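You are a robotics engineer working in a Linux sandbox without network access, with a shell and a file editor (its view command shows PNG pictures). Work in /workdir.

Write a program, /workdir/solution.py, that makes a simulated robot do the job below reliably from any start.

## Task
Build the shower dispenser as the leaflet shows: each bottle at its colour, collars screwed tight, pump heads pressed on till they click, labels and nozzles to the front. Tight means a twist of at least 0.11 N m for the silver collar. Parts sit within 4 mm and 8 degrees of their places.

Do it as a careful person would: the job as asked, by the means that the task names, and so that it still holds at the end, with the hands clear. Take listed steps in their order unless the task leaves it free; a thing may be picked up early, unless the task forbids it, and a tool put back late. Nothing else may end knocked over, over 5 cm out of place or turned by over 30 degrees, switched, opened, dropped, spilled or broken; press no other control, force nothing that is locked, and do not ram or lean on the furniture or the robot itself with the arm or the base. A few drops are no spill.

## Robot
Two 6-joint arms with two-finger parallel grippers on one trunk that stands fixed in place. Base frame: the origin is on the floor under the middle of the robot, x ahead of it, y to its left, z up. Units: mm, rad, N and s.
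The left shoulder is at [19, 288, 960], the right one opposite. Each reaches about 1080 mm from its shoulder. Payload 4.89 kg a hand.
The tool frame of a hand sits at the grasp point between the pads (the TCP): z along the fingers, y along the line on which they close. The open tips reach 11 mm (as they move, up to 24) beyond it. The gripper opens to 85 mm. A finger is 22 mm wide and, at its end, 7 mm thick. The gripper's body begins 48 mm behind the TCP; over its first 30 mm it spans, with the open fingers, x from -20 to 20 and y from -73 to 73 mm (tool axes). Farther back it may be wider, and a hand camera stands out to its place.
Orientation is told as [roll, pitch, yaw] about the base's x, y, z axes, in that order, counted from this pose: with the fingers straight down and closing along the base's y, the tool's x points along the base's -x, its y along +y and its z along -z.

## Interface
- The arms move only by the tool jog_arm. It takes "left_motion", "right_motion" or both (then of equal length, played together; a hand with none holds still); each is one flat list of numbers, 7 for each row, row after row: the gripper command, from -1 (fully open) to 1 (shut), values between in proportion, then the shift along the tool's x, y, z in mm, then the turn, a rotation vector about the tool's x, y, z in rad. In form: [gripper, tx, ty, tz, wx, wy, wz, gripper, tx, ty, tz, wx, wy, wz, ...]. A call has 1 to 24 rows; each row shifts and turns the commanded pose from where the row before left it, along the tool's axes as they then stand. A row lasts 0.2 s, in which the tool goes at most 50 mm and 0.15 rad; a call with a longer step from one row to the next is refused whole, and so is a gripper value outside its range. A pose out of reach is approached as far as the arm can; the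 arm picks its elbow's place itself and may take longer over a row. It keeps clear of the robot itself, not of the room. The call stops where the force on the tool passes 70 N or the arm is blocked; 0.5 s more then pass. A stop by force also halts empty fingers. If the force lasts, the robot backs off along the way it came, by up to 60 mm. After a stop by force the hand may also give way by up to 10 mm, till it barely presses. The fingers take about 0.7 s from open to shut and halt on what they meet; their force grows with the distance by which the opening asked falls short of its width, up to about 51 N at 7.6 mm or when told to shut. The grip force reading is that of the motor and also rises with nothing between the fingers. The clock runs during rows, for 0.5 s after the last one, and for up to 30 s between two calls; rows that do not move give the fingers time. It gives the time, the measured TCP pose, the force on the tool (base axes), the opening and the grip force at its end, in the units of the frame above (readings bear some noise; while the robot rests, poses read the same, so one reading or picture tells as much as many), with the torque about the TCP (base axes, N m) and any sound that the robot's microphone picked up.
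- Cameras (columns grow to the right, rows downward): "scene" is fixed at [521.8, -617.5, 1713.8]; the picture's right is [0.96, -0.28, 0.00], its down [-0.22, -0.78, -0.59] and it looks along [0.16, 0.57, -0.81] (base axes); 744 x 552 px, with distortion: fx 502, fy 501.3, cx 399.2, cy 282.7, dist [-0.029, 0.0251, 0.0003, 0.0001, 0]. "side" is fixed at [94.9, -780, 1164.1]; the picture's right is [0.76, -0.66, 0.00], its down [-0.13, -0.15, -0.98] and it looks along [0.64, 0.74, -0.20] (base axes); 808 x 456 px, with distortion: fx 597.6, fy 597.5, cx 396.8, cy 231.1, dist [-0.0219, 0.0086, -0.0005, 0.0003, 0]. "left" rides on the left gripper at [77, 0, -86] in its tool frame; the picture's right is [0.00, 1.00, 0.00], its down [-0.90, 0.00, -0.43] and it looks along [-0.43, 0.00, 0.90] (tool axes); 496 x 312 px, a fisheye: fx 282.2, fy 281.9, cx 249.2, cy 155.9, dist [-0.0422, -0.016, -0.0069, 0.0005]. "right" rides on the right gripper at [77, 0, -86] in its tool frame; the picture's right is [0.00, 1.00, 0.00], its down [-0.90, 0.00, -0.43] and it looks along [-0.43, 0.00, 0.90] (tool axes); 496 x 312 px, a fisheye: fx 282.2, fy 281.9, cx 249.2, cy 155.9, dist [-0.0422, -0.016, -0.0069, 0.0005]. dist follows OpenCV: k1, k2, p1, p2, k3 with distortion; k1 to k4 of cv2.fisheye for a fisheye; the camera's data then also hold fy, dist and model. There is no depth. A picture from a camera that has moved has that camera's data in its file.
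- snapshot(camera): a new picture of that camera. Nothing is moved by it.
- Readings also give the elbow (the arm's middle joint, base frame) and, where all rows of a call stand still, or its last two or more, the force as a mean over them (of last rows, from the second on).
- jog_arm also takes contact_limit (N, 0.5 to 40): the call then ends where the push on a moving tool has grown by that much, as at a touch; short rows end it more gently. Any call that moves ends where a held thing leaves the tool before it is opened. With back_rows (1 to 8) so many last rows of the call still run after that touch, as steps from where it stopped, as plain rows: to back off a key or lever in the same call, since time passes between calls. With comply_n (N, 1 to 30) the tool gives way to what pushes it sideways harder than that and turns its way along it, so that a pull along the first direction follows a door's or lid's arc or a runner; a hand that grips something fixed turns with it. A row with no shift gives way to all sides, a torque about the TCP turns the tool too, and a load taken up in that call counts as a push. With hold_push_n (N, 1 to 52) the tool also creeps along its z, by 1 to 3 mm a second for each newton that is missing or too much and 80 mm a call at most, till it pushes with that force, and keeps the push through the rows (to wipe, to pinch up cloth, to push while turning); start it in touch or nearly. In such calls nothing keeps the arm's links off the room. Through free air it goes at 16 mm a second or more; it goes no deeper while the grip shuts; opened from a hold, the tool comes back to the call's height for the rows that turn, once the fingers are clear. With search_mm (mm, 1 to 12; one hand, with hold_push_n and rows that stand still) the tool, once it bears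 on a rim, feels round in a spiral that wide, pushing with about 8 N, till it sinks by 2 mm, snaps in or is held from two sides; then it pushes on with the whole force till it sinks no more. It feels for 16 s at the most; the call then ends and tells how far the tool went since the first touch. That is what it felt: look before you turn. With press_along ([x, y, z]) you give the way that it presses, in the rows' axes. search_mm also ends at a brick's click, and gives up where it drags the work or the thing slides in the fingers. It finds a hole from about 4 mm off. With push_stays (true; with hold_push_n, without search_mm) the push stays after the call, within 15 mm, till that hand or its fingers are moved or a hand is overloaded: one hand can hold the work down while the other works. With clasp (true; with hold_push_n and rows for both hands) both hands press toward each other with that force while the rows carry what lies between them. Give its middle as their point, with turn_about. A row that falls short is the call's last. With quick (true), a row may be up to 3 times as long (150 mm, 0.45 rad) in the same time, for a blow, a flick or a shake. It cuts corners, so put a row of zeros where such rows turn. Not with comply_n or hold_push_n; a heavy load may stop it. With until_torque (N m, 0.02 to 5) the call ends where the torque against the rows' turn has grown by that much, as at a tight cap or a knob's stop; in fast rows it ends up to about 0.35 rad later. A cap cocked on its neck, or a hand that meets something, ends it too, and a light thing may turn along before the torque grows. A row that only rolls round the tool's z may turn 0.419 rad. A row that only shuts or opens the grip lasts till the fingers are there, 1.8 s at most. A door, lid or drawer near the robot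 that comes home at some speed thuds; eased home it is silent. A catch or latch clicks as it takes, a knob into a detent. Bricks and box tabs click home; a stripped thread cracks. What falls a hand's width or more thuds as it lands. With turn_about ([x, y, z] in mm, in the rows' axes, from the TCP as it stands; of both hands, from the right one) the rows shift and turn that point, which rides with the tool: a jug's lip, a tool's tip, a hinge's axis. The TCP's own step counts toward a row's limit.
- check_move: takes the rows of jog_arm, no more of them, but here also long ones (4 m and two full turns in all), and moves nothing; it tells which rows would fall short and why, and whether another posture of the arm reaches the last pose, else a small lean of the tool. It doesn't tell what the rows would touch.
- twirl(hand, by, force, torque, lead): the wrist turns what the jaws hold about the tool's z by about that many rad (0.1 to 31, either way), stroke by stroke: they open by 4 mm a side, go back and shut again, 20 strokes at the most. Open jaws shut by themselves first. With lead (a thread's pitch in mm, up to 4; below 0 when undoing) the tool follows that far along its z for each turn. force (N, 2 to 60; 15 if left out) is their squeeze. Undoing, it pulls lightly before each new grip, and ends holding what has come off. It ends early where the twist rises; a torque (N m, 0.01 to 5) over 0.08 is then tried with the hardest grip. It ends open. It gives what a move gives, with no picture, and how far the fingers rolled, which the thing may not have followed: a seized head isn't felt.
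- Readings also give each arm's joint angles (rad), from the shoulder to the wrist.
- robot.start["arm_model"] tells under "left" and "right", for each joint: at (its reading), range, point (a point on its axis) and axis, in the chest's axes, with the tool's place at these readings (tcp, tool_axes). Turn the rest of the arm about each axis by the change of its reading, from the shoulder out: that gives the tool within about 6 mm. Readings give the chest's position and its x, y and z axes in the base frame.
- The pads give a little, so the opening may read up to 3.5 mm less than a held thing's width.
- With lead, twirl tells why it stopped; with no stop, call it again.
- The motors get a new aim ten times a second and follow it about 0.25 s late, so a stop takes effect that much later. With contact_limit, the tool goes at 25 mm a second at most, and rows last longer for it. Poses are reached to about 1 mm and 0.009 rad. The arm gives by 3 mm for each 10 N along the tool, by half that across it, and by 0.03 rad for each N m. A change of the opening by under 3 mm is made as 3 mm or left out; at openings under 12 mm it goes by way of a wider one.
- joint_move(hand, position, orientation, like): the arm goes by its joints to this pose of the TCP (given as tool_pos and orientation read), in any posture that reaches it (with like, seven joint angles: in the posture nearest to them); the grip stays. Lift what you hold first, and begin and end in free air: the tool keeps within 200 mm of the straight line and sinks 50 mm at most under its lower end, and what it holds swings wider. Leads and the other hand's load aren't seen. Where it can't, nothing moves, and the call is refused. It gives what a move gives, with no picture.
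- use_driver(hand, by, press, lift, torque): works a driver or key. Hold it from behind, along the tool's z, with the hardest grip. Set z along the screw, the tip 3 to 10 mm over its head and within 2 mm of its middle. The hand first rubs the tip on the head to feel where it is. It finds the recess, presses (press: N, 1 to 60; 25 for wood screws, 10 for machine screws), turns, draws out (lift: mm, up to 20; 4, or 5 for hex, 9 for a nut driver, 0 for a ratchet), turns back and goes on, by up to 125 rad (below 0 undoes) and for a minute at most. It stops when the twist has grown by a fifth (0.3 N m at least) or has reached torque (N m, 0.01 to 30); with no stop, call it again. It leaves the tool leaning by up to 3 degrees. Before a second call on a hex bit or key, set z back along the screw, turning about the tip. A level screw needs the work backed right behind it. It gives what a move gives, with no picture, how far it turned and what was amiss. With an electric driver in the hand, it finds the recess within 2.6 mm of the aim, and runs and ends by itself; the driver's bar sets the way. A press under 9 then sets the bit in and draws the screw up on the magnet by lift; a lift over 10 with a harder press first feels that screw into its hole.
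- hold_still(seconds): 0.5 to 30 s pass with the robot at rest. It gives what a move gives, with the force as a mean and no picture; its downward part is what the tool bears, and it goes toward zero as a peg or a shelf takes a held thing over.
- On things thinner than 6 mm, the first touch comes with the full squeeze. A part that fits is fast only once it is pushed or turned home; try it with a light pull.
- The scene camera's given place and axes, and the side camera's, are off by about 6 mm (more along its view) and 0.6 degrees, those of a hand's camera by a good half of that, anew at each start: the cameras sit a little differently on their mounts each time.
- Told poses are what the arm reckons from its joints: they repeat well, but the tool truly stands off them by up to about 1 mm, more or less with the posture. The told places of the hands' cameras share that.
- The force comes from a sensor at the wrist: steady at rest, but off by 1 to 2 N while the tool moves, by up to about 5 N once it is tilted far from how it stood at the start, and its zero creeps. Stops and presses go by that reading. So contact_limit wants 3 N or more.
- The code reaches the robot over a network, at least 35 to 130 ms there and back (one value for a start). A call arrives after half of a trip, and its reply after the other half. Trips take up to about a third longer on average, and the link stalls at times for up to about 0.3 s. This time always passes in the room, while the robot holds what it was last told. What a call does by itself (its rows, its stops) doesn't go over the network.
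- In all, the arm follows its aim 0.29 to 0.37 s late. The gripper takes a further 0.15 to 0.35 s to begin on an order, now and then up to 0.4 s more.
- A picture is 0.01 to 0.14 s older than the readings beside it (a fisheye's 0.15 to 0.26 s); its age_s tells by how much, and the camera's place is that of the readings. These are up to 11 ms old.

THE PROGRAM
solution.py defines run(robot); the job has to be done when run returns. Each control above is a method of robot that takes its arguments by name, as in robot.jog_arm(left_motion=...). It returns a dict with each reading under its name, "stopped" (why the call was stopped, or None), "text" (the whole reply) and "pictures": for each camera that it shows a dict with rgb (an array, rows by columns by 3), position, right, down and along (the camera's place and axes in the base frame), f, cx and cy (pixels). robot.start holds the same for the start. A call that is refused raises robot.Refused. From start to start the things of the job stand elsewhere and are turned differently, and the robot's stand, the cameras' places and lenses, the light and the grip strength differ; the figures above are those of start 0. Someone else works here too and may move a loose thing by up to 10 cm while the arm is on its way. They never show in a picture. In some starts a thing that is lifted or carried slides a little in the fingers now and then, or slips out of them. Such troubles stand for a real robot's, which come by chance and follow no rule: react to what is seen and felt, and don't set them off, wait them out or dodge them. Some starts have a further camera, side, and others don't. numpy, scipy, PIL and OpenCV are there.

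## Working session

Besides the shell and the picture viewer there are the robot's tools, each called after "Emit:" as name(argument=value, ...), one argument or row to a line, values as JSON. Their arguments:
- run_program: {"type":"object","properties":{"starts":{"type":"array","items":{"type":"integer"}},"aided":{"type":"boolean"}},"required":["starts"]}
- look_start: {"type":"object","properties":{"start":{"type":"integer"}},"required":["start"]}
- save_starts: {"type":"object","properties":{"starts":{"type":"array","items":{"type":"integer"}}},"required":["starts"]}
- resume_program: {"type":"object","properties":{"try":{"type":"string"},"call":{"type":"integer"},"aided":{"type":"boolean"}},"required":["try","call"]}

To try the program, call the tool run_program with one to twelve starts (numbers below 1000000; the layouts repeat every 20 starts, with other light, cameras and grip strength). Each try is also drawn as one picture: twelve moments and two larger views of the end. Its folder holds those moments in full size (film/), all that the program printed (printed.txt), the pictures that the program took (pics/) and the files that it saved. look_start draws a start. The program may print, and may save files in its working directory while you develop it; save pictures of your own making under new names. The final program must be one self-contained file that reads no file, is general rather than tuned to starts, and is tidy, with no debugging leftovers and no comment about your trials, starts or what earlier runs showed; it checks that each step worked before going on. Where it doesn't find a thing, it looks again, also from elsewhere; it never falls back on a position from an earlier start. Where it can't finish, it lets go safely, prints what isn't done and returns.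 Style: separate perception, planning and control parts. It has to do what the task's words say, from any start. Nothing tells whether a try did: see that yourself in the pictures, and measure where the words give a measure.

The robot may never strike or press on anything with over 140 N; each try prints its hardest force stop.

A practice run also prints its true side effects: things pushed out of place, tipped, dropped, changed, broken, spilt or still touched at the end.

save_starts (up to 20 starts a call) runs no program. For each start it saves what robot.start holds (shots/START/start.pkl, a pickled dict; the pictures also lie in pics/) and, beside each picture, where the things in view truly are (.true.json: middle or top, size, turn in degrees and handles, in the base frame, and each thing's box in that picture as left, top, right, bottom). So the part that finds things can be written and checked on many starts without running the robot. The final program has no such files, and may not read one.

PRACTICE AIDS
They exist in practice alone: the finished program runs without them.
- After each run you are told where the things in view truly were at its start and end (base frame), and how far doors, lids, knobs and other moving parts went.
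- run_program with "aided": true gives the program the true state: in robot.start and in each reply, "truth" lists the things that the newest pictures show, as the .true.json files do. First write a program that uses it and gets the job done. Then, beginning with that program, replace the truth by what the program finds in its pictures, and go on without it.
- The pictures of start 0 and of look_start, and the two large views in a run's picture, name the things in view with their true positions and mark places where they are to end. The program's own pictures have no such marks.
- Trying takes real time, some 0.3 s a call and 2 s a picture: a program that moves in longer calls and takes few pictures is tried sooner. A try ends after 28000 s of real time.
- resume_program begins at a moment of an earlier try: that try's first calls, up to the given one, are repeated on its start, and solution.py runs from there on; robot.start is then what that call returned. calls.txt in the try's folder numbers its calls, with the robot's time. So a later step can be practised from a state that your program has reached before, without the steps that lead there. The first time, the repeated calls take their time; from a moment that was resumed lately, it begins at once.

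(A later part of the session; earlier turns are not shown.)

```bash
cd /workdir && cat src/3*.py
```

```text
# ======================================================================================
# Perception: what is believed to be where
# ======================================================================================

class Part:
    """A thing and its believed pose, which rides with its carrier: a board, the caddy or a hand."""

    def __init__(self, kind, local, carrier=None, marks=None):
        self.kind, self.local, self.carrier, self.marks = kind, local, carrier, marks or kind.marks

    @property
    def pose(self):
        return self.carrier.pose @ self.local if self.carrier else self.local

    def put(self, pose, carrier=None):
        self.local, self.carrier = inverse(carrier.pose) @ pose if carrier else pose, carrier

    @property
    def middle(self):
        return middle(self.kind, self.pose)

    @property
    def sign(self):
        """What tells where it is: itself or, for a pump in its holder, the board."""
        return self if self.marks else self.carrier


class Scene:
    """The counter and the parts on it."""

    def __init__(self):
        self.counter, self.caddy = None, None
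        self.boards, self.parts = [], []
        self.misses = []  # tool poses at which a grasp came to nothing

    def loose(self, kind):
        """The parts of a kind that are neither held nor built in."""
        return [part for part in self.parts if part.kind is kind and (part.carrier is None or part.carrier in self.boards)]

    def standing(self, but=None):
        """All that has a body and is not in a hand."""
        return [part for part in self.boards + self.parts
                if part is not but and part.kind.solids and (part.carrier is None or isinstance(part.carrier, Part))]

    def blockers(self, pose, but=None):
        """What may hide a thing at this pose."""
        return [(part.kind.solids, part.pose) for part in self.standing(but) if apart(part.pose, pose) < 130]

    def obstacles(self, but=None):
        return np.vstack([skin(part.kind, part.pose) for part in self.standing(but)] + [np.zeros((1, 3))])

    @staticmethod
    def over(board, points):
        return np.all(np.abs(place(inverse(board.pose), points)[..., :2]) < BOARD_HALF, axis=-1)

    def surface(self, points):
        """The height of the board or the counter under each point."""
        return self.counter + BOARD_HEIGHT * np.any([self.over(board, points) for board in self.boards], axis=0)

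    def add(self, part):
        """Adds a loose part; it rides with the board that it lies on."""
        part.put(part.pose, next((board for board in self.boards if self.over(board, part.middle)), None))
        self.parts.append(part)
        return part

    def in_work_area(self, point):
        """Tells whether a point lies over the strip of the counter on which the boards stand."""
        first, second = (board.pose[:3, 3] for board in self.boards)
        return abs(np.cross(unit(first - second), point - first)[2]) < 140

    def passing_height(self, start, goal, radius):
        """The top of all that stands within radius of the straight way between two points."""
        points, way = self.obstacles(), (goal - start)[:2]
        share = np.clip((points[:, :2] - start[:2]) @ way / (way @ way + 1e-9), 0, 1)
        near = np.linalg.norm(points[:, :2] - start[:2] - share[:, None] * way, axis=1) < radius
        return points[near, 2].max(initial=self.counter + BOARD_HEIGHT)

    def missed(self, part):
        """How many grasps have come to nothing where a part is."""
        points = skin(part.kind, part.pose)[:, :2]
        return sum(np.linalg.norm(points - miss[:2, 3], axis=1).min() < 15 for miss in self.misses)

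    def taken_up(self, kind, pose):
        """Tells whether a known part already fills the room that this one would need."""
        points = skin(kind, pose)
        return any(np.mean(gap_to(part.kind.solids, part.pose, points) < 0) > 0.15
                   or gap_to(kind.solids, pose, part.middle[None]).min() < 3
                   for part in self.standing() if part not in self.boards)

    def refit(self, views, part, marks=None, free=SLIDES_AND_TURNS, reach=4.0):
        return fit_marks(views, marks or part.marks, part.pose, free, reach, self.blockers(part.pose, part))

    def track(self, view, part):
        """The best fit of a part at or near the place where it is believed to be."""
        best, pose = self.refit([view], part), part.pose
        if best.support < 0.8 or apart(best.pose, pose) > 2:
            blockers = self.blockers(pose, part)
            nudges = [(*offset, 0) for offset in circle(7)[::5]]
            if part.kind.period == np.pi:  # a long thing fits half well when it is off along its length
                nudges += [pose[:3, 0] * distance for distance in (-38, -27, -16, 16, 27, 38)]
            starts = [best.pose] + [shifted(pose, nudge) for nudge in nudges]
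            fits = [fit_marks([view], part.marks, start, blockers=blockers) for start in starts]
            found = max(fits, key=lambda fit: fit.support)
            if found.support > max(best.support + 0.03, part.kind.proof.anywhere):
                best = fit_marks([view], part.marks, found.pose, blockers=blockers)
        return best

    def sight_seated(self, views, part):
        """The part's pose, if the views show it at its place in the caddy; else None."""
        kind, expected = part.kind, part.pose
        needed = {PLATE.name: 0.64, COLLAR.name: 0.6, HEAD.name: 0.5}.get(kind.name, kind.proof.in_place)
        if kind is PLATE:
            fit = self.refit(views, part, kind.marks, freedoms([3 * EX, 3 * EY, 3 * EZ], [0.05 * EX, 0.05 * EZ]))
        else:
            fit = self.refit(views, part, kind.top, SLIDES) if kind.period == 0 else self.refit(views, part, kind.marks)
        if kind is HEAD and fit.support < 0.68:
            turned = [fit_marks(views, kind.marks, expected @ upright(0, 0, 0, k * np.pi / 9)) for k in range(1, 18)]
            fit = max([fit] + turned, key=lambda fit: fit.support)
        near = apart(fit.pose, expected) < 4.5 and abs(fit.pose[2, 3] - expected[2, 3]) < 6
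        return fit.pose if near and fit.support > needed and not (kind is PUMP and neck_shows(views[-1], expected)) else None

    def sight_upright(self, views, kind, centre, count, half=(140, 190)):
        """Adds the parts of a kind, up to count, that the views show standing on a board near centre."""
        free = freedoms([10 * EX, 10 * EY, 8 * EZ], [0.3 * EZ]) if kind is PLATE else SLIDES_AND_TURNS
        rest, fits, added = upright(0, 0, self.counter + BOARD_HEIGHT), [], []
        for pose in rough_places(views, kind.marks, rest, kind.period, centre, half, count + 2):
            pose = at_height(pose, self.surface(pose[:3, 3]) + RAIL_HEIGHT / 2 * (kind is PLATE))
            fits.append(fit_marks(views, kind.marks, pose, free, 6.0, self.blockers(pose)))
        for fit in sorted(fits, key=lambda fit: -fit.support):
            proven = fit.support > kind.proof.anywhere and fit.edges > 60
            if proven and len(added) < count and not self.taken_up(kind, fit.pose):
                added.append(self.add(Part(kind, fit.pose)))
        return added

    def sight_stray(self, views, kind, centre, half, count):
        """The likeliest unknown parts of a kind near centre, however they lie; they are not added."""
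        found = []
        for look in [Look(0 * EX, kind.period, kind.marks)] * bool(kind.marks) + list(kind.strays):
            for pose in self._rough_strays(views, kind, look, centre, half, count + 2):
                fit = self._fit_stray(views, kind, look, pose)
                if fit.support > kind.proof.anywhere and fit.edges > 90 and not self.taken_up(kind, fit.pose):
                    found.append((fit.support - 0.1 * (tilt(fit.pose) > 1) * (kind is COLLAR),
                                  Part(kind, fit.pose, marks=look.marks)))
        parts = []
        for _, part in sorted(found, key=lambda entry: -entry[0]):
            if all(np.linalg.norm(part.middle - other.middle) > 25 for other in parts):
                parts.append(part)
        return parts[:count]

    def _rough_strays(self, views, kind, look, centre, half, count):
        rest, poses = frame(turn=look.turn), []
        rest = shifted(rest, -middle(kind, rest))
        for level in (self.counter, self.counter + BOARD_HEIGHT):
            for pose in rough_places(views, look.marks, resting(kind, rest, level), look.period, centre, half, count,
                                     self.counter if kind is COLLAR else None):
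                pose = resting(kind, pose, self.surface(middle(kind, pose)))
                if self.in_work_area(middle(kind, pose)) and all(apart(pose, other) > 6 for other in poses):
                    poses.append(pose)
        return poses

    def _fit_stray(self, views, kind, look, pose):
        """Fits all of a part's pose; what then stands about upright is fitted as standing so."""
        blockers = self.blockers(pose)
        free = freedoms([10 * EX, 10 * EY, 3 * EZ], [0.3 * EZ, 0.06 * EX, 0.06 * EY], middle(kind, np.eye(4)))
        for reach in (8.0, 3.0):
            fit = fit_marks(views, look.marks, pose, free, reach, blockers)
            pose = fit.pose
        if tilt(pose) < 0.17 and kind is not PLATE:
            pose = at_height(levelled(pose), self.surface(pose[:3, 3]))
            return max(fit, fit_marks(views, look.marks, pose, blockers=blockers),
                       key=lambda fit: fit.support + 0.12 * (tilt(fit.pose) < 1e-6))
        return fit


# ======================================================================================
# Planning: reach and ways
# ======================================================================================

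class Reach:
    """What an arm can get to, with its elbow up."""
    ARM, AHEAD, ASIDE, TOOL, ROLL = 817.0, 100.0, 134.0, 242.0, 3.05

    def __init__(self, start, side):
        shoulder = start["arm_model"][side]["point"][0]
        self.base = np.array(start["chest position"]) + np.array(shoulder) @ np.array(start["chest axes"])
        self.outward = np.sign(shoulder[1])

    def swing(self, tool):
        """The heading of the arm's plane."""
        wrist = place(tool, -self.TOOL * EZ) - self.base
        return np.arctan2(wrist[1], wrist[0]) + np.arcsin(self.outward * self.ASIDE / max(np.hypot(*wrist[:2]), 150))

    def _wrist(self, tool):
        """Where the forearm ends, and the direction in which the wrist goes on from there."""
        across = place(upright(0, 0, 0, self.swing(tool)), EY)
        ahead = unit(np.cross(tool[:3, 2], across))
        return place(tool, -self.TOOL * EZ) + self.outward * self.ASIDE * across - self.AHEAD * ahead, ahead

    def spare(self, tool):
        """By how much the arm is longer than it needs to be."""
        return self.ARM - np.linalg.norm(self._wrist(tool)[0] - self.base)

    def lowest_joint(self, tool):
        return min(self._wrist(tool)[0][2], place(tool, -self.TOOL * EZ)[2])

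    def roll(self, tool):
        """How far the last joint stands from its middle, anticlockwise as seen from behind the hand."""
        ahead = self._wrist(tool)[1]
        return np.arctan2(-ahead @ tool[:3, 1], -ahead @ tool[:3, 0])

    def ease(self, tool):
        """How easily the arm gets to a pose; below zero, not at all."""
        return min(self.spare(tool) - 3, 100 * (self.ROLL - 0.1 - abs(self.roll(tool))))

    def covers(self, tool):
        return self.ease(tool) > 0

    def pulled_in(self, tool):
        """The pose, drawn toward the shoulder as far as it must be to be reached with ease."""
        inward = unit((self.base - tool[:3, 3]) * (1, 1, 0))
        return next((pose for pose in (shifted(tool, d * inward) for d in range(0, 400, 3)) if self.spare(pose) > 8), tool)


def straight_way(start, goal, reach, step, turn=0.14):
    """Evenly spaced tool poses up to goal, turning the way that the wrist allows."""
    ends = []
    for pose in (start, goal):
        yaw, *leans = Rotation.from_matrix((pose @ FINGERS_DOWN)[:3, :3]).as_euler("ZXY")
        middle_yaw = yaw - reach.roll(pose)
        ends.append(np.r_[pose[:3, 3], wrap(middle_yaw) + reach.roll(pose), leans])
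    change = ends[1] - ends[0]
    count = int(max(np.linalg.norm(change[:3]) / step, np.linalg.norm(change[3:]) / turn)) + 1
    return [frame(at[:3], Rotation.from_euler("ZXY", at[3:]).as_rotvec()) @ FINGERS_DOWN
            for at in np.linspace(*ends, count + 1)[1:-1]] + [goal]


def viewpoint(point, height, yaw, back=40.0, pitch=0.0):
    """A tool pose whose camera looks on a point from the side opposite to the heading yaw."""
    return tool_pose((point[0] - back * np.cos(yaw), point[1] - back * np.sin(yaw), height), yaw, pitch)


def plan_work_place(scene, bottle_reach, pump_reach):
    """A pose for the caddy between the boards, facing the robot, where both arms can do their share."""
    first, second = (board.pose[:3, 3] for board in scene.boards)
    between, play = (first + second) / 2, max(np.linalg.norm(first - second) / 2 - 250, 0)

    def merit(pose):
        spares = [reach.spare(pose @ tool_pose((end, 0, height)))
                  for reach, height in ((bottle_reach, 215), (pump_reach, 245)) for end in (-PITCH, PITCH)]
        return min(*spares, 25) - 0.1 * np.linalg.norm(pose[:2, 3] - between[:2] + (20, 0))

    return max((upright(between[0] - ahead, between[1] + aside, scene.counter, -np.pi / 2)
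                for ahead in range(20, 75, 5) for aside in np.linspace(-play, play, 9)), key=merit)


# ======================================================================================
# Planning: grasps
# ======================================================================================

# pose: the part's, turned as suits its symmetry. grip: the tool in the part's frame. held: the part in
# the tool's frame, once it is gripped. stopover: where it is to be set down first, if it can't go
# to its seat in this grip.
Grasp = namedtuple("Grasp", "pose grip held width opening cost stopover", defaults=[None])


class GraspPlanner:
    """Plans how an arm takes one part and brings it to its seat; with no seat, to a stopover on its board."""
    HOVER, STEEPEST_LEAN = 55.0, 0.97
    CRAMPED = 30.0  # the cost above which a stopover is the better way

    def __init__(self, scene, reach, part, seat):
        self.scene, self.reach, self.part, self.kind, self.seat = scene, reach, part, part.kind, seat
        self.obstacles = scene.obstacles(part)
        self.board = max(scene.boards, key=lambda board: reach.outward * board.pose[1, 3])

    def plan(self):
        direct = self.direct()
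        if direct and direct.cost < self.CRAMPED or not self.kind.pinches or not self.part.marks:
            return direct
        return self.by_pinch() or direct

    @classmethod
    def hover(cls, part, tool):
        """The pose behind a grasp from which the hand takes its last look."""
        return backed(tool, (skin(part.kind, part.pose)[:, 2].max() + cls.HOVER - tool[2, 3]) / np.cos(lean(tool)))

    def clearance(self, tool, opening):
        """The gap between the hand at this pose and all but the part."""
        near = self.obstacles[np.linalg.norm(self.obstacles - tool[:3, 3], axis=1) < 300]
        return gap_to(finger_solids(int(round(opening))) + PALM, tool, near).min(initial=99)

    def floor_gap(self, tool, opening):
        """The height of the hand over what lies under it; its body counts as a little lower than it is."""
        fingers, palm = (place(tool, np.vstack([solid.points for solid in solids]))
                         for solids in (finger_solids(int(round(opening))), PALM))
        points = np.vstack([fingers, palm[::4] - 7 * EZ])
        return np.min(points[:, 2] - self.scene.surface(points))

    def allowed(self, tool):
        """Tells whether the arm gets there with its wrist up, and away from what stands behind and beside the work."""
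        wrist, boards = place(tool, -self.reach.TOOL * EZ), np.array([board.pose[:2, 3] for board in self.scene.boards])
        near, far = np.minimum(boards.min(0) - (0, 150), tool[:2, 3]), np.maximum(boards.max(0) + (40, 150), tool[:2, 3])
        inside = wrist[0] < far[0] + 25 and (near[1] - 25 < wrist[1] < far[1] + 25 or wrist[0] < near[0] - 130)
        return inside and self.reach.covers(tool) and self.reach.lowest_joint(tool) > self.scene.counter + 85

    def pick_cost(self, tool, width):
        """The cost of going in at this pose, and the opening to do it with."""
        if not self.allowed(tool):
            return np.inf, None
        missed = sum(apart(tool, miss) < 12 and np.linalg.norm(turn_between(tool, miss)) < 0.3 for miss in self.scene.misses)
        options = []
        for gap in (9.0, 4.5):
            opening = min(width + 2 * gap, FULLY_OPEN)
            if self.clearance(self.hover(self.part, tool), opening) > 3:
                tightness = max(6 - self.clearance(tool, opening), 0)
                options.append((3 * tightness + 15 * (tightness > 6) + 2 * (gap < 9) + 20 * missed, opening))
        return min(options, default=(np.inf, None))

    def direct(self):
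        """The best grasp from above, for a part that stands as it is to stand at its seat."""
        kind, part, grasps = self.kind, self.part, []
        if self.seat is None or tilt(part.pose) > (0.5 if kind is PLATE else 0.02):
            return None
        spins = np.arange(12) * np.pi / 6 - heading(part.pose) if kind.period == 0 else [0, np.pi] if kind is PLATE else [0]
        for spin, (turn, cost) in product(spins, kind.grips):
            pose, grip = part.pose @ upright(0, 0, 0, spin), tool_pose((0, 0, kind.hold + tip_reach(kind.width)), turn)
            grip = backed(grip, max(1 - self.floor_gap(pose @ grip, kind.width), 0))
            tools = pose @ grip, self.seat @ grip
            if self.reach.covers(tools[1]):
                pick_cost, opening = self.pick_cost(tools[0], kind.width)
                backward = sum(4 * max(abs(heading(tool)) - 1.7, 0) + 0.2 * abs(heading(tool)) for tool in tools)
                turning = 0.5 * abs(heading(tools[0]) - heading(tools[1]))
                grasps.append(Grasp(pose, grip, inverse(grip), kind.width, opening, cost + pick_cost + backward + turning))
        return min((grasp for grasp in grasps if grasp.cost < np.inf), key=lambda grasp: grasp.cost, default=None)

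    def by_pinch(self):
        """The best grasp that brings a fallen or hemmed-in part nearer to standing upright and free."""
        options = [option for pinch in self.kind.pinches for option in self.tippings(pinch)]
        for grasp, pitch, target in sorted(options, key=lambda option: option[0].cost)[:24]:
            planned = self.into_neck(grasp) if self.kind is PUMP and target == 0 else self.stop_over(grasp, pitch)
            if planned:
                return planned
        return None

    def closing_headings(self, pinch):
        """Tool headings at which the pads meet two opposite sides of the part."""
        axis = self.part.pose[:3, 2]
        if not pinch.lines:
            return np.arctan2(axis[1], axis[0]) + np.arange(0, 2 * np.pi, np.pi if abs(axis[2]) < 0.85 else np.pi / 6)
        lines = [self.part.pose[:3, :3] @ line for line in pinch.lines]
        return [np.arctan2(line[1], line[0]) + turn for line in lines if abs(line[2]) < 0.72 for turn in (-np.pi / 2, np.pi / 2)]

    def holds(self, pinch, yaw, pitch):
        """Tool poses at which the pads cover the pinch point, each with a cost for how barely they do."""
        aimed, points = tool_pose(place(self.part.pose, pinch.point), yaw, pitch), skin(self.kind, self.part.pose)
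        for depth, aside in product((9, 6, 3.5, 2), (0, -4, 4, -7, 7, -9, 9)):
            tool = aimed @ frame((aside, 0, depth - tip_reach(pinch.width)))
            if self.floor_gap(tool, pinch.width) > 0.8 and gap_to(finger_solids(int(pinch.width + 14)) + PALM, tool, points).min() > 0.5:
                yield 16 / min(depth, 11 - abs(aside)) + 0.1 * abs(aside), tool

    def tippings(self, pinch):
        """Ways to take the part with a leaning tool and tip it: the grasp, the tool's pitch after, the part's tilt after."""
        pose = self.part.pose
        may_stand = self.kind is not PUMP or self.seat is not None
        tilts = [0] * may_stand + [-np.pi / 2, np.pi / 2, np.pi] * (self.kind is not PLATE)
        for yaw, pitch in product(self.closing_headings(pinch), (0, -0.35, 0.35, -0.62, 0.62, -0.8, 0.8, -0.95, 0.95)):
            leaning = np.arctan2(pose[:2, 2] @ (np.cos(yaw), np.sin(yaw)), pose[2, 2])
            targets = [(target, pitch + wrap(leaning - target)) for target in tilts]
            targets = [(target, after) for target, after in targets if abs(after) < self.STEEPEST_LEAN]
            holds = list(self.holds(pinch, yaw, pitch))
            for target, after in targets * bool(holds):
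                cost, tool = min(((cost + self.sag(tool, pinch, after, target), tool) for cost, tool in holds),
                                 key=lambda hold: hold[0])
                pick_cost, opening = self.pick_cost(tool, pinch.width)
                held = squeezed(pinch, inverse(tool) @ pose)
                cost += pick_cost + 30 * abs(target) + 4 * (pitch ** 2 + after ** 2)
                if cost < np.inf:
                    cost += self.CRAMPED + 25 * np.linalg.norm(turn_between(tool @ held, pose))
                    yield Grasp(pose, inverse(pose) @ tool, held, pinch.width, opening, cost), after, target

    def sag(self, tool, pinch, pitch, target):
        """Tells against a hold that leaves the fingers lower than the part once it is tipped."""
        if self.kind is PUMP and target == 0:
            return 0.0
        tipped = tool_pose((0, 0, 0), 0, pitch)
        tips = place(tipped, finger_solids(int(pinch.width))[0].points)[:, 2].min()
        return 2 * max(skin(self.kind, tipped @ inverse(tool) @ self.part.pose)[:, 2].min() + 1 - tips, 0)

    def into_neck(self, grasp):
        """Turns a pump's frame about its axis so that the leaning hand has room at the seat, with its camera on top."""
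        def cost(spin):
            tool = self.seat @ spin @ inverse(grasp.held)
            fits = self.allowed(tool) and self.reach.covers(shifted(tool, 105 * EZ)) and tool[2, 0] > -0.1
            room = min(self.clearance(backed(tool, 4), grasp.opening), 4) if fits else -np.inf
            return -room - tool[0, 2] if room > 1 else np.inf

        spin = min((upright(0, 0, 0, k * np.pi / 12) for k in range(24)), key=cost)
        if cost(spin) == np.inf:
            return None
        return grasp._replace(pose=grasp.pose @ inverse(spin), grip=spin @ grasp.grip, held=grasp.held @ inverse(spin))

    def stop_over(self, grasp, pitch):
        """Adds the freest place on the arm's board to a grasp; a part that lies there has its top toward the robot."""
        spots = []
        for x, y in product(range(-100, 101, 20), range(-60, 41, 20)):
            spot = place(self.board.pose, (x, y, BOARD_HEIGHT))
            room = np.linalg.norm(self.obstacles[:, :2] - spot[:2], axis=1).min()
            spots.append((0.05 * abs(x) + 0.1 * abs(y + 25) - min(room, 50), spot))
        best, lowest = None, np.inf
        for (cost, spot), yaw in product(sorted(spots, key=lambda entry: entry[0])[:16], np.arange(-8, 8) * np.pi / 8):
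            pose = tool_pose((0, 0, 0), yaw, pitch) @ grasp.held
            pose = resting(self.kind, shifted(pose, spot - middle(self.kind, pose)), spot[2])
            tool = pose @ inverse(grasp.held)
            cost += 25 * pose[0, 2] - 10 * tool[0, 2] + 2 * abs(self.reach.roll(tool))
            on_board = np.mean(self.scene.surface(skin(self.kind, pose)) > self.scene.counter) > 0.9
            if cost < lowest and on_board and self.allowed(tool) and self.floor_gap(tool, grasp.width) > -6:
                room = min(self.clearance(tool, grasp.opening), gap_to(self.kind.solids, pose, self.obstacles).min())
                if room > 3 and cost + max(12 - room, 0) < lowest:
                    best, lowest = grasp._replace(stopover=pose), cost + max(12 - room, 0)
        return best
```

```bash
cd /workdir && cat src/2*.py
```

```text
# ======================================================================================
# Perception: cameras
# ======================================================================================

class Camera:
    """A fisheye hand camera: its lens, its mount on the tool and its colour cast."""

    def __init__(self, picture, tool):
        self.focal = np.array([picture["f"], picture["fy"]])
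        self.centre = np.array([picture["cx"], picture["cy"]])
        self.bend = np.r_[np.asarray(picture["dist"])[3::-1], 1.0]
        told = frame(picture["position"])
        axes = np.array([picture["right"], picture["down"], picture["along"]]).T
        told[:3, :3] = Rotation.from_matrix(axes).as_matrix()
        self.told_mount = self.mount = inverse(tool) @ told
        self.gains = np.ones(3, np.float32)

    def correct_mount(self, error):
        self.mount = self.told_mount @ frame(error[:3], error[3:6])

    def pixels(self, points):
        off_axis = np.hypot(points[..., 0], points[..., 1]) + 1e-9
        angle = np.minimum(np.arctan2(off_axis, points[..., 2]), 1.35)
        radius = angle * np.polyval(self.bend, angle ** 2)
        return points[..., :2] * (radius / off_axis)[..., None] * self.focal + self.centre

    def rays(self, pixels):
        flat = (pixels - self.centre) / self.focal
        radius = angle = np.linalg.norm(flat, axis=-1) + 1e-9
        for _ in range(8):
            angle = radius / np.polyval(self.bend, angle ** 2)
        return np.concatenate([flat * (np.sin(angle) / radius)[..., None], np.cos(angle)[..., None]], -1)


def sample(image, pixels):
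    """The image's values at an array of pixel positions."""
    at = np.asarray(pixels, np.float32).reshape(len(pixels), -1, 2)
    values = cv2.remap(image, at[..., 0], at[..., 1], cv2.INTER_LINEAR, borderMode=cv2.BORDER_REPLICATE)
    return values.reshape(np.shape(pixels)[:-1] + image.shape[2:])


def blur(image, sigma):
    return cv2.GaussianBlur(image, (0, 0), sigma).reshape(image.shape)


def softness(rgb):
    """The width, in pixels, of the blur on a picture's strongest edges."""
    fine, coarse = (cv2.dilate(np.hypot(*np.gradient(blur(rgb.mean(-1), sigma))), np.ones((3, 3))) for sigma in (0.8, 2.0))
    strongest = coarse > np.percentile(coarse, 96)
    ratio = np.median(fine[strongest] / coarse[strongest])
    return np.sqrt(np.clip((2.0 ** 2 - (0.8 * ratio) ** 2) / max(ratio ** 2 - 1, 0.1), 0, 2.5))


def sharpened(rgb, target=0.65):
    """A picture whose blur is taken back to about target (Richardson-Lucy, in linear light)."""
    excess = np.sqrt(max(softness(rgb) ** 2 - target ** 2, 0.01))
    seen = sharp = (rgb.astype(np.float32) / 255 + 0.01) ** 2.2
    for _ in range(8):
        sharp = sharp * blur(seen / blur(sharp, excess), excess)
    return 255 * np.clip(sharp ** (1 / 2.2) - 0.01, 0, 1)


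class View:
    """One picture of a hand camera, with the tool pose and finger opening that go with it."""

    def __init__(self, camera, rgb, tool, opening, held=None):
        self.camera, self.raw, self.tool, self.opening = camera, rgb, tool, opening
        self.blockers = [(finger_solids(int(round(max(opening, 0)))), tool)] + ([held] if held else [])
        self._sharp, self._clear, self._slopes = None, None, {}

    def unladen(self):
        """The same view, with the held part not counted as being in the way."""
        return View(self.camera, self.raw, self.tool, self.opening)

    @property
    def pose(self):
        return self.tool @ self.camera.mount

    @property
    def eye(self):
        return self.pose[:3, 3]

    @property
    def rgb(self):
        if self._sharp is None:
            self._sharp = sharpened(self.raw)
        return self._sharp * self.camera.gains

    def project(self, points):
        return self.camera.pixels(place(inverse(self.pose), points))

    def rays(self, pixels):
        return self.camera.rays(pixels) @ self.pose[:3, :3].T

    def on_level(self, pixels, z):
        rays = self.rays(pixels)
        return self.eye + rays * ((z - self.eye[2]) / rays[..., 2])[..., None]

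    def in_picture(self, pixels, margin=5):
        height, width = self.raw.shape[:2]
        inside = np.all((pixels > margin) & (pixels < (width - 1 - margin, height - 1 - margin)), axis=-1)
        return inside & (np.linalg.norm(pixels - self.camera.centre, axis=-1) < 0.94 * self.camera.focal[0])

    def free_run(self, rays, blockers=()):
        """How far each ray runs before it meets the hand or one of the blockers."""
        return np.min([hit_distance(*blocker, self.eye, rays) for blocker in self.blockers + list(blockers)], axis=0)

    def clear(self, points):
        """Which points of the room are in the picture and not behind the hand."""
        if self._clear is None:
            height, width = self.raw.shape[:2]
            coarse = np.stack(np.meshgrid(np.arange(0, width, 4.0), np.arange(0, height, 4.0)), -1)
            free = np.isinf(self.free_run(self.rays(coarse.reshape(-1, 2))))
            self._clear = cv2.erode(free.reshape(coarse.shape[:2]).astype(np.float32), np.ones((3, 3)))
        pixels = self.project(points)
        return self.in_picture(pixels) & (sample(self._clear, pixels / 4) > 0.9)

    def slopes(self, cue):
        """The cue's slopes along the columns and rows, as a share of the brightness there."""
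        if cue not in self._slopes:
            self._slopes[cue] = contrast_slopes(self.rgb, cue, 0.8)
        return self._slopes[cue]


def level_grid(centre, half, step, z):
    """Points on a level; x grows with the rows and y with the columns."""
    x, y = np.meshgrid(centre[0] + np.arange(-half[0], half[0] + step / 2, step),
                       centre[1] + np.arange(-half[1], half[1] + step / 2, step), indexing="ij")
    return np.stack([x, y, np.full_like(x, z)], -1)


def top_view(view, grid):
    """The picture laid out on a grid, and where that holds anything."""
    return sample(view.rgb, view.project(grid)), view.clear(grid)


# ======================================================================================
# Perception: the counter's height and the cameras' mounts, from the grain of the stone
# ======================================================================================

def grain(view, grid):
    rgb, seen = top_view(view, grid)
    light = np.log(rgb.mean(-1) + 20)
    return np.clip(blur(light, 1.0) - blur(light, 4.0), -0.12, 0.12) * seen, seen


def match_grain(views, grid, slack, half=14):
    """Patches that two views share, as rows of (view, view, pixel in the first, pixel in the second)."""
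    def peak(before, top, after):
        return (before - after) / (2 * (before - 2 * top + after) - 1e-9)

    maps, matches, wide = [grain(view, grid) for view in views], [], half + slack
    for i, (first, seen_first) in enumerate(maps):
        for j, (second, seen_second) in enumerate(maps[:i]):
            shared = cv2.erode((seen_first & seen_second).astype(np.uint8), np.ones((2 * wide + 1,) * 2), borderValue=0)
            for row, col in 2 * half * np.argwhere(shared[::2 * half, ::2 * half]):
                patch = first[row - half:row + half + 1, col - half:col + half + 1]
                if np.median(np.abs(patch)) < 0.01:
                    continue
                score = cv2.matchTemplate(second[row - wide:row + wide + 1, col - wide:col + wide + 1], patch,
                                          cv2.TM_CCOEFF_NORMED)
                r, c = np.unravel_index(score.argmax(), score.shape)
                if score[r, c] > 0.6 and 0 < min(r, c) and max(r, c) < 2 * slack:
                    shift = (r - slack + peak(*score[r - 1:r + 2, c]), c - slack + peak(*score[r, c - 1:c + 2]), 0)
                    matches.append([i, j, *views[i].project(grid[row, col]), *views[j].project(grid[row, col] + shift)])
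    return np.array(matches).reshape(-1, 6)


def calibrate(views, centre, counter):
    """Sets the mount and colour gains of the views' camera; gives the counter's height, or None."""
    camera, state = views[0].camera, np.r_[np.zeros(6), counter]

    def misfit(guess):
        camera.correct_mount(guess)
        gaps = np.zeros((len(matches), 3))
        for index, view in enumerate(views):
            first, second = matches[:, 0] == index, matches[:, 1] == index
            gaps[first] += view.on_level(matches[first, 2:4], guess[6])
            gaps[second] -= view.on_level(matches[second, 4:6], guess[6])
        return np.r_[gaps[:, :2].ravel(), guess[:3] / 30, guess[3:6] * 10]

    camera.correct_mount(state)
    for slack, scales in ((18, (4, 1.5, 0.4)), (5, (1, 0.4)), (3, (0.3,))):
        matches = match_grain(views, level_grid(centre, (200, 220), 1.0, state[6]), slack)
        if len(matches) < 40:
            return None
        for scale in scales:
            state = least_squares(misfit, state, loss="cauchy", f_scale=scale, x_scale=[1, 1, 1] + [0.005] * 3 + [1]).x
        spread = np.median(np.abs(misfit(state)))
    stone = np.vstack([sample(blur(view.raw.astype(np.float32), 3), matches[matches[:, 0] == index, 2:4])
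                       for index, view in enumerate(views) if np.any(matches[:, 0] == index)])
    camera.gains = np.median(stone.mean(1, keepdims=True) / stone, axis=0).astype(np.float32)
    return state[6] if spread < 0.6 else None


# ======================================================================================
# Perception: fitting a shape to the edges in pictures
# ======================================================================================

Fit = namedtuple("Fit", "pose support edges")


def cue_values(rgb, cue):
    values = rgb @ np.array(cue.mix, np.float32).T
    return values if cue.floor is None else np.maximum(values - cue.floor * rgb.mean(-1, keepdims=True), 0)


def contrast_slopes(rgb, cue, sigma):
    values, light = blur(cue_values(rgb, cue), sigma), blur(rgb.mean(-1, keepdims=True), 3.0) + 15
    return np.gradient(values, axis=1) / light, np.gradient(values, axis=0) / light


def visible_edges(view, edges, pose, blockers=()):
    """The edge points that the view can show, and their outward directions in the picture."""
    eye = place(inverse(pose), view.eye)
    points, along, outward = edges.edges(eye)
    pixels = view.project(place(pose, points))
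    normals = unit(view.project(place(pose, points + 0.1 * along)) - pixels)[:, ::-1] * (1, -1)
    normals *= np.sign(np.sum(normals * (view.project(place(pose, points + 0.1 * outward)) - pixels), axis=1))[:, None]
    rays = view.rays(np.vstack([pixels - 3 * normals, pixels + 3 * normals]))
    free = view.free_run(rays, blockers).reshape(2, -1).min(0) > np.linalg.norm(points - eye, axis=1) - 4
    keep = view.in_picture(pixels) & free
    return points[keep], normals[keep]


def edge_profiles(view, cue, pixels, normals, offsets):
    """How strong an edge lies at each offset along each normal, in units of a clear edge."""
    across = normals[:, ::-1] * (1, -1)
    at = (pixels[:, None, None] + offsets[None, :, None, None] * normals[:, None, None]
          + np.array([-1.5, 0, 1.5])[None, None, :, None] * across[:, None, None])
    by_column, by_row = (sample(slope, at).mean(2) for slope in view.slopes(cue))
    fall = -(by_column * normals[:, :1, None] + by_row * normals[:, 1:, None])
    return np.linalg.norm(np.maximum(fall, 0) if cue.signed else fall, axis=-1) / cue.strong


def freedoms(shifts=(), turns=(), about=(0, 0, 0)):
    """Ways in which a pose may be off, each as long as its likely size, and the point it turns about."""
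    ways = [np.r_[shift, 0, 0, 0] for shift in shifts] + [np.r_[0, 0, 0, turn] for turn in turns]
    return np.array(ways).T, np.asarray(about, float)


SLIDES = freedoms([10 * EX, 10 * EY])
SLIDES_AND_TURNS = freedoms([10 * EX, 10 * EY], [0.3 * EZ])


def fit_marks(views, marks, pose, free=SLIDES_AND_TURNS, reach=4.0, blockers=()):
    """Moves a pose, by up to about reach, till the marks lie on the edges in the pictures.

    The fit's support is the share of the marks' visible points that found their edge.
    """
    ways, about = free
    pivot = place(pose, about)

    def moved(amounts):
        twist = ways @ amounts[:-1]
        return frame(pivot + twist[:3], twist[3:]) @ frame(-pivot) @ pose

    state = np.zeros(ways.shape[1] + 1)  # the last entry is how much wider blur makes the thing look
    steps = 0.01 * np.eye(len(state))
    scale = max(view.camera.focal[0] / np.linalg.norm(view.eye - pivot) for view in views)
    for radius in (max(reach * scale, 3), max(reach * scale / 2, 3), 3):
        offsets = np.arange(-np.ceil(radius) - 1, np.ceil(radius) + 1.1, 0.5)
        profiles, effects = [], []
        for view, (edges, cue) in product(views, marks):
            points, normals = visible_edges(view, edges, moved(state), blockers)
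            if len(points):
                pixels = view.project(place(moved(state), points))
                profiles.append(edge_profiles(view, cue, pixels, normals, offsets))
                effects.append(np.c_[np.transpose([
                    np.sum((view.project(place(moved(state + step), points)) - pixels) * normals, axis=1) / 0.01
                    for step in steps[:-1]]), np.full(len(points), 0.15)])
        if sum(map(len, profiles)) < 12:
            return Fit(pose, 0.0, 0)
        state, agree = settle_on_edges(np.vstack(profiles), offsets, np.vstack(effects), state, radius)
    return Fit(moved(state), agree.mean(), len(agree))


def settle_on_edges(profiles, offsets, effects, state, radius):
    """Lets every edge point pull toward a peak of its profile, ever more narrowly."""
    before, middle, after = profiles[:, :-2], profiles[:, 1:-1], profiles[:, 2:]
    strength = np.where((middle >= before) & (middle > after), middle / (middle + 0.7), 0)
    peaks = offsets[1:-1] + 0.25 * (before - after) / np.minimum(before - 2 * middle + after, -1e-6)
    rows, start = np.arange(len(profiles)), state * np.r_[np.ones(len(state) - 1), 0]
    for sigma in np.geomspace(radius / 1.5, 0.7, 7):
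        expected = effects @ (state - start)
        pull = strength * np.exp(-0.5 * ((peaks - expected[:, None]) / sigma) ** 2)
        best = pull.argmax(1)
        weight = pull[rows, best]
        state = np.linalg.solve((effects.T * weight) @ effects + np.eye(len(state)),
                                (effects.T * weight) @ (peaks[rows, best] + effects @ start))
    return state, np.minimum(weight / 0.5, 1)


# ======================================================================================
# Perception: searching for things, and reading tags and labels
# ======================================================================================

def edge_map(views, cue, grid):
    """The edges on a level as complex numbers, at twice their angle if the cue has no sign."""
    total, sightings = 0, 0
    for view in views:
        rgb, seen = top_view(view, grid)
        by_column, by_row = contrast_slopes(rgb, cue, 1.0)
        slope = np.sum((by_row + 1j * by_column) ** (1 if cue.signed else 2), axis=-1)
        size = np.abs(slope) ** (1 if cue.signed else 0.5)
        total = total + seen * slope / (np.abs(slope) + 1e-9) * size / (size + cue.strong)
        sightings = sightings + seen
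    total = total / np.maximum(sightings, 1)
    return blur(np.stack([total.real, total.imag], -1).astype(np.float32), 0.8)


def plan_layers(marks, rest):
    """The marks as seen from straight above, in layers of (cue, height, points, inward directions)."""
    eye, layers = place(inverse(rest), 1e4 * EZ), []
    for edges, cue in marks:
        points, _, outward = edges.edges(eye)
        points, inward = place(rest, points), -outward @ rest[:3, :3].T
        bands = np.round((points[:, 2] - points[:, 2].min(initial=1e4)) / 25)
        for band in np.unique(bands):
            inside = bands == band
            layers.append((cue, points[inside, 2].mean(), points[inside] @ (1, 1j, 0), inward[inside] @ (1, 1j, 0)))
    return layers


def bare_stone(views, grid):
    """From 0 to 1, how well two views agree on the grain at each point: there nothing stands."""
    maps, agreement = [grain(view, grid) for view in views], np.zeros(grid.shape[:2], np.float32)
    for (first, _), (second, _) in combinations(maps, 2):
        shared = blur(first * second, 4.0) / np.sqrt((blur(first ** 2, 4.0) + 2e-5) * (blur(second ** 2, 4.0) + 2e-5))
        agreement = np.maximum(agreement, shared)
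    unseen = sum(seen.astype(int) for _, seen in maps) < 2
    return np.maximum(np.clip((agreement - 0.3) / 0.4, 0, 1), unseen).astype(np.float32)


def rough_places(views, marks, rest, period, centre, half, count, ground=None):
    """The poses near centre, turned from rest about the vertical, where the marks best match the pictures.

    If the height of the ground is given, places where the bare stone shows are left out.
    """
    layers = plan_layers(marks, rest)
    radius = max(np.abs(points).max() for _, _, points, _ in layers)
    step = np.clip(radius / 40, 1.5, 4)
    size, yaws = int(radius / step) + 2, np.arange(0, period or 1e-6, 2.5 * step / radius)
    scores, maps = 0, {}
    for cue, z, points, inward in layers:
        grid = level_grid(centre, np.add(half, radius), step, round(z))
        if (cue, round(z)) not in maps:
            maps[cue, round(z)] = edge_map(views, cue, grid)
        layer_scores = []
        for turn in np.exp(1j * yaws):
            stencil, cells = np.zeros((2 * size + 1,) * 2, complex), np.round(points * turn / step) + size * (1 + 1j)
            np.add.at(stencil, (cells.real.astype(int), cells.imag.astype(int)), (inward * turn) ** (1 if cue.signed else 2))
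            layer_scores.append(sum(cv2.filter2D(maps[cue, round(z)][..., i], -1, part, borderType=cv2.BORDER_CONSTANT)
                                    for i, part in enumerate((stencil.real, stencil.imag))))
        scores = scores + np.array(layer_scores)
    score, best_yaw, poses = scores.max(0), scores.argmax(0), []
    if ground is not None:
        bare = blur(bare_stone(views, level_grid(centre, np.add(half, radius), 1.0, ground)), 3.0)
        score *= 1 - cv2.resize(bare, score.shape[::-1])
    for _ in range(count):
        row, col = np.unravel_index(score.argmax(), score.shape)
        poses.append(upright(*grid[row, col, :2], 0, yaws[best_yaw[row, col]]) @ rest)
        cv2.circle(score, (int(col), int(row)), max(size // 2, 3), -1e9, -1)
    return poses


def find_board(views, centre, half, heights):
    """The wooden board near centre; its known size tells on which of the heights it lies."""
    free = freedoms([10 * EX, 10 * EY, 20 * EZ], [0.3 * EZ])
    fits = [fit_marks(views, BOARD.marks, pose, free, reach=14)
            for z in heights for pose in rough_places(views, BOARD.marks, upright(0, 0, z), np.pi, centre, half, 1)]
    best = fit_marks(views, BOARD.marks, max(fits, key=lambda fit: fit.support * np.sqrt(fit.edges)).pose, free)
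    facing_robot = best.pose @ upright(0, 0, 0, np.pi * (best.pose[0, 1] < 0))
    return facing_robot if best.support > 0.55 else None


def colouring(view, cue, points):
    """From 0 to 1, how clearly each point shows the cue's colour."""
    rgb = sample(view.rgb, view.project(points))
    return np.clip(cue_values(rgb, cue)[..., 0] / (rgb.mean(-1) + 15) / (2 * cue.strong), 0, 1)


def neck_shows(view, pump):
    """Tells whether a bottle's bare neck shows where a pump's flange is to cover it."""
    ring = place(pump, Rim(circle(9), PUMP_FLANGE).points)
    return max(colouring(view, cue, ring).mean() for cue in COLOURS.values()) > 0.7


def front_patch(view, pose, xs, y, zs, blockers=()):
    """Points on a part's front that the view shows, and how many pixels they stand for."""
    points = place(pose, [(x, y, z) for x in np.linspace(*xs, 7) for z in np.linspace(*zs, 7)])
    distance, rays = np.linalg.norm(points - view.eye, axis=1), unit(points - view.eye)
    facing = rays @ pose[:3, 1]
    seen = (facing > 0.12) & view.clear(points) & (view.free_run(rays, blockers) > distance)
    pixels = np.ptp(xs) * np.ptp(zs) * np.mean(seen * facing * (view.camera.focal[0] / distance) ** 2)
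    return points[seen], pixels


def read_tags(views, caddy):
    """The colours of the tags on the caddy's front, from its -x end on; None if it shows none."""
    shown, weight = np.zeros((3, len(COLOURS))), np.full((3, 1), 1e-6)
    for view, pocket in product(views, range(3)):
        middle = (pocket - 1) * PITCH
        points, pixels = front_patch(view, caddy, (middle - 20, middle + 20), -36, (12, 28))
        if pixels > 0:
            shown[pocket] += [pixels * colouring(view, cue, points).mean() for cue in COLOURS.values()]
            weight[pocket] += pixels
    shown /= weight
    order = max(permutations(range(len(COLOURS))), key=lambda colours: shown[range(3), colours].sum())
    return [list(COLOURS)[i] for i in order] if np.sort(shown[range(3), order])[1] > 0.3 else None


def face_label(views, kind, pose, blockers):
    """The bottle's pose turned so that its label is its front; None if the views don't tell."""
    cue, faces, paleness = kind.marks[0][1], [pose @ upright(0, 0, 0, k * np.pi / 2) for k in range(4)], {}
    for index, face in enumerate(faces):
        label, weight = 0.0, 0.0
        for view in views:
            points, pixels = front_patch(view, face, (-11, 11), -22.5, (45, 70), blockers)
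            if pixels > 0:
                label, weight = label + pixels * (1 - colouring(view, cue, points).mean()), weight + pixels
        if weight > 90:
            paleness[index] = label / weight
    palest = max(paleness, key=paleness.get, default=None)
    if palest is not None and paleness[palest] > 0.6:
        return faces[palest]
    if len(paleness) == 3 and paleness[palest] < 0.35:
        return faces[6 - sum(paleness)]
    return None
```

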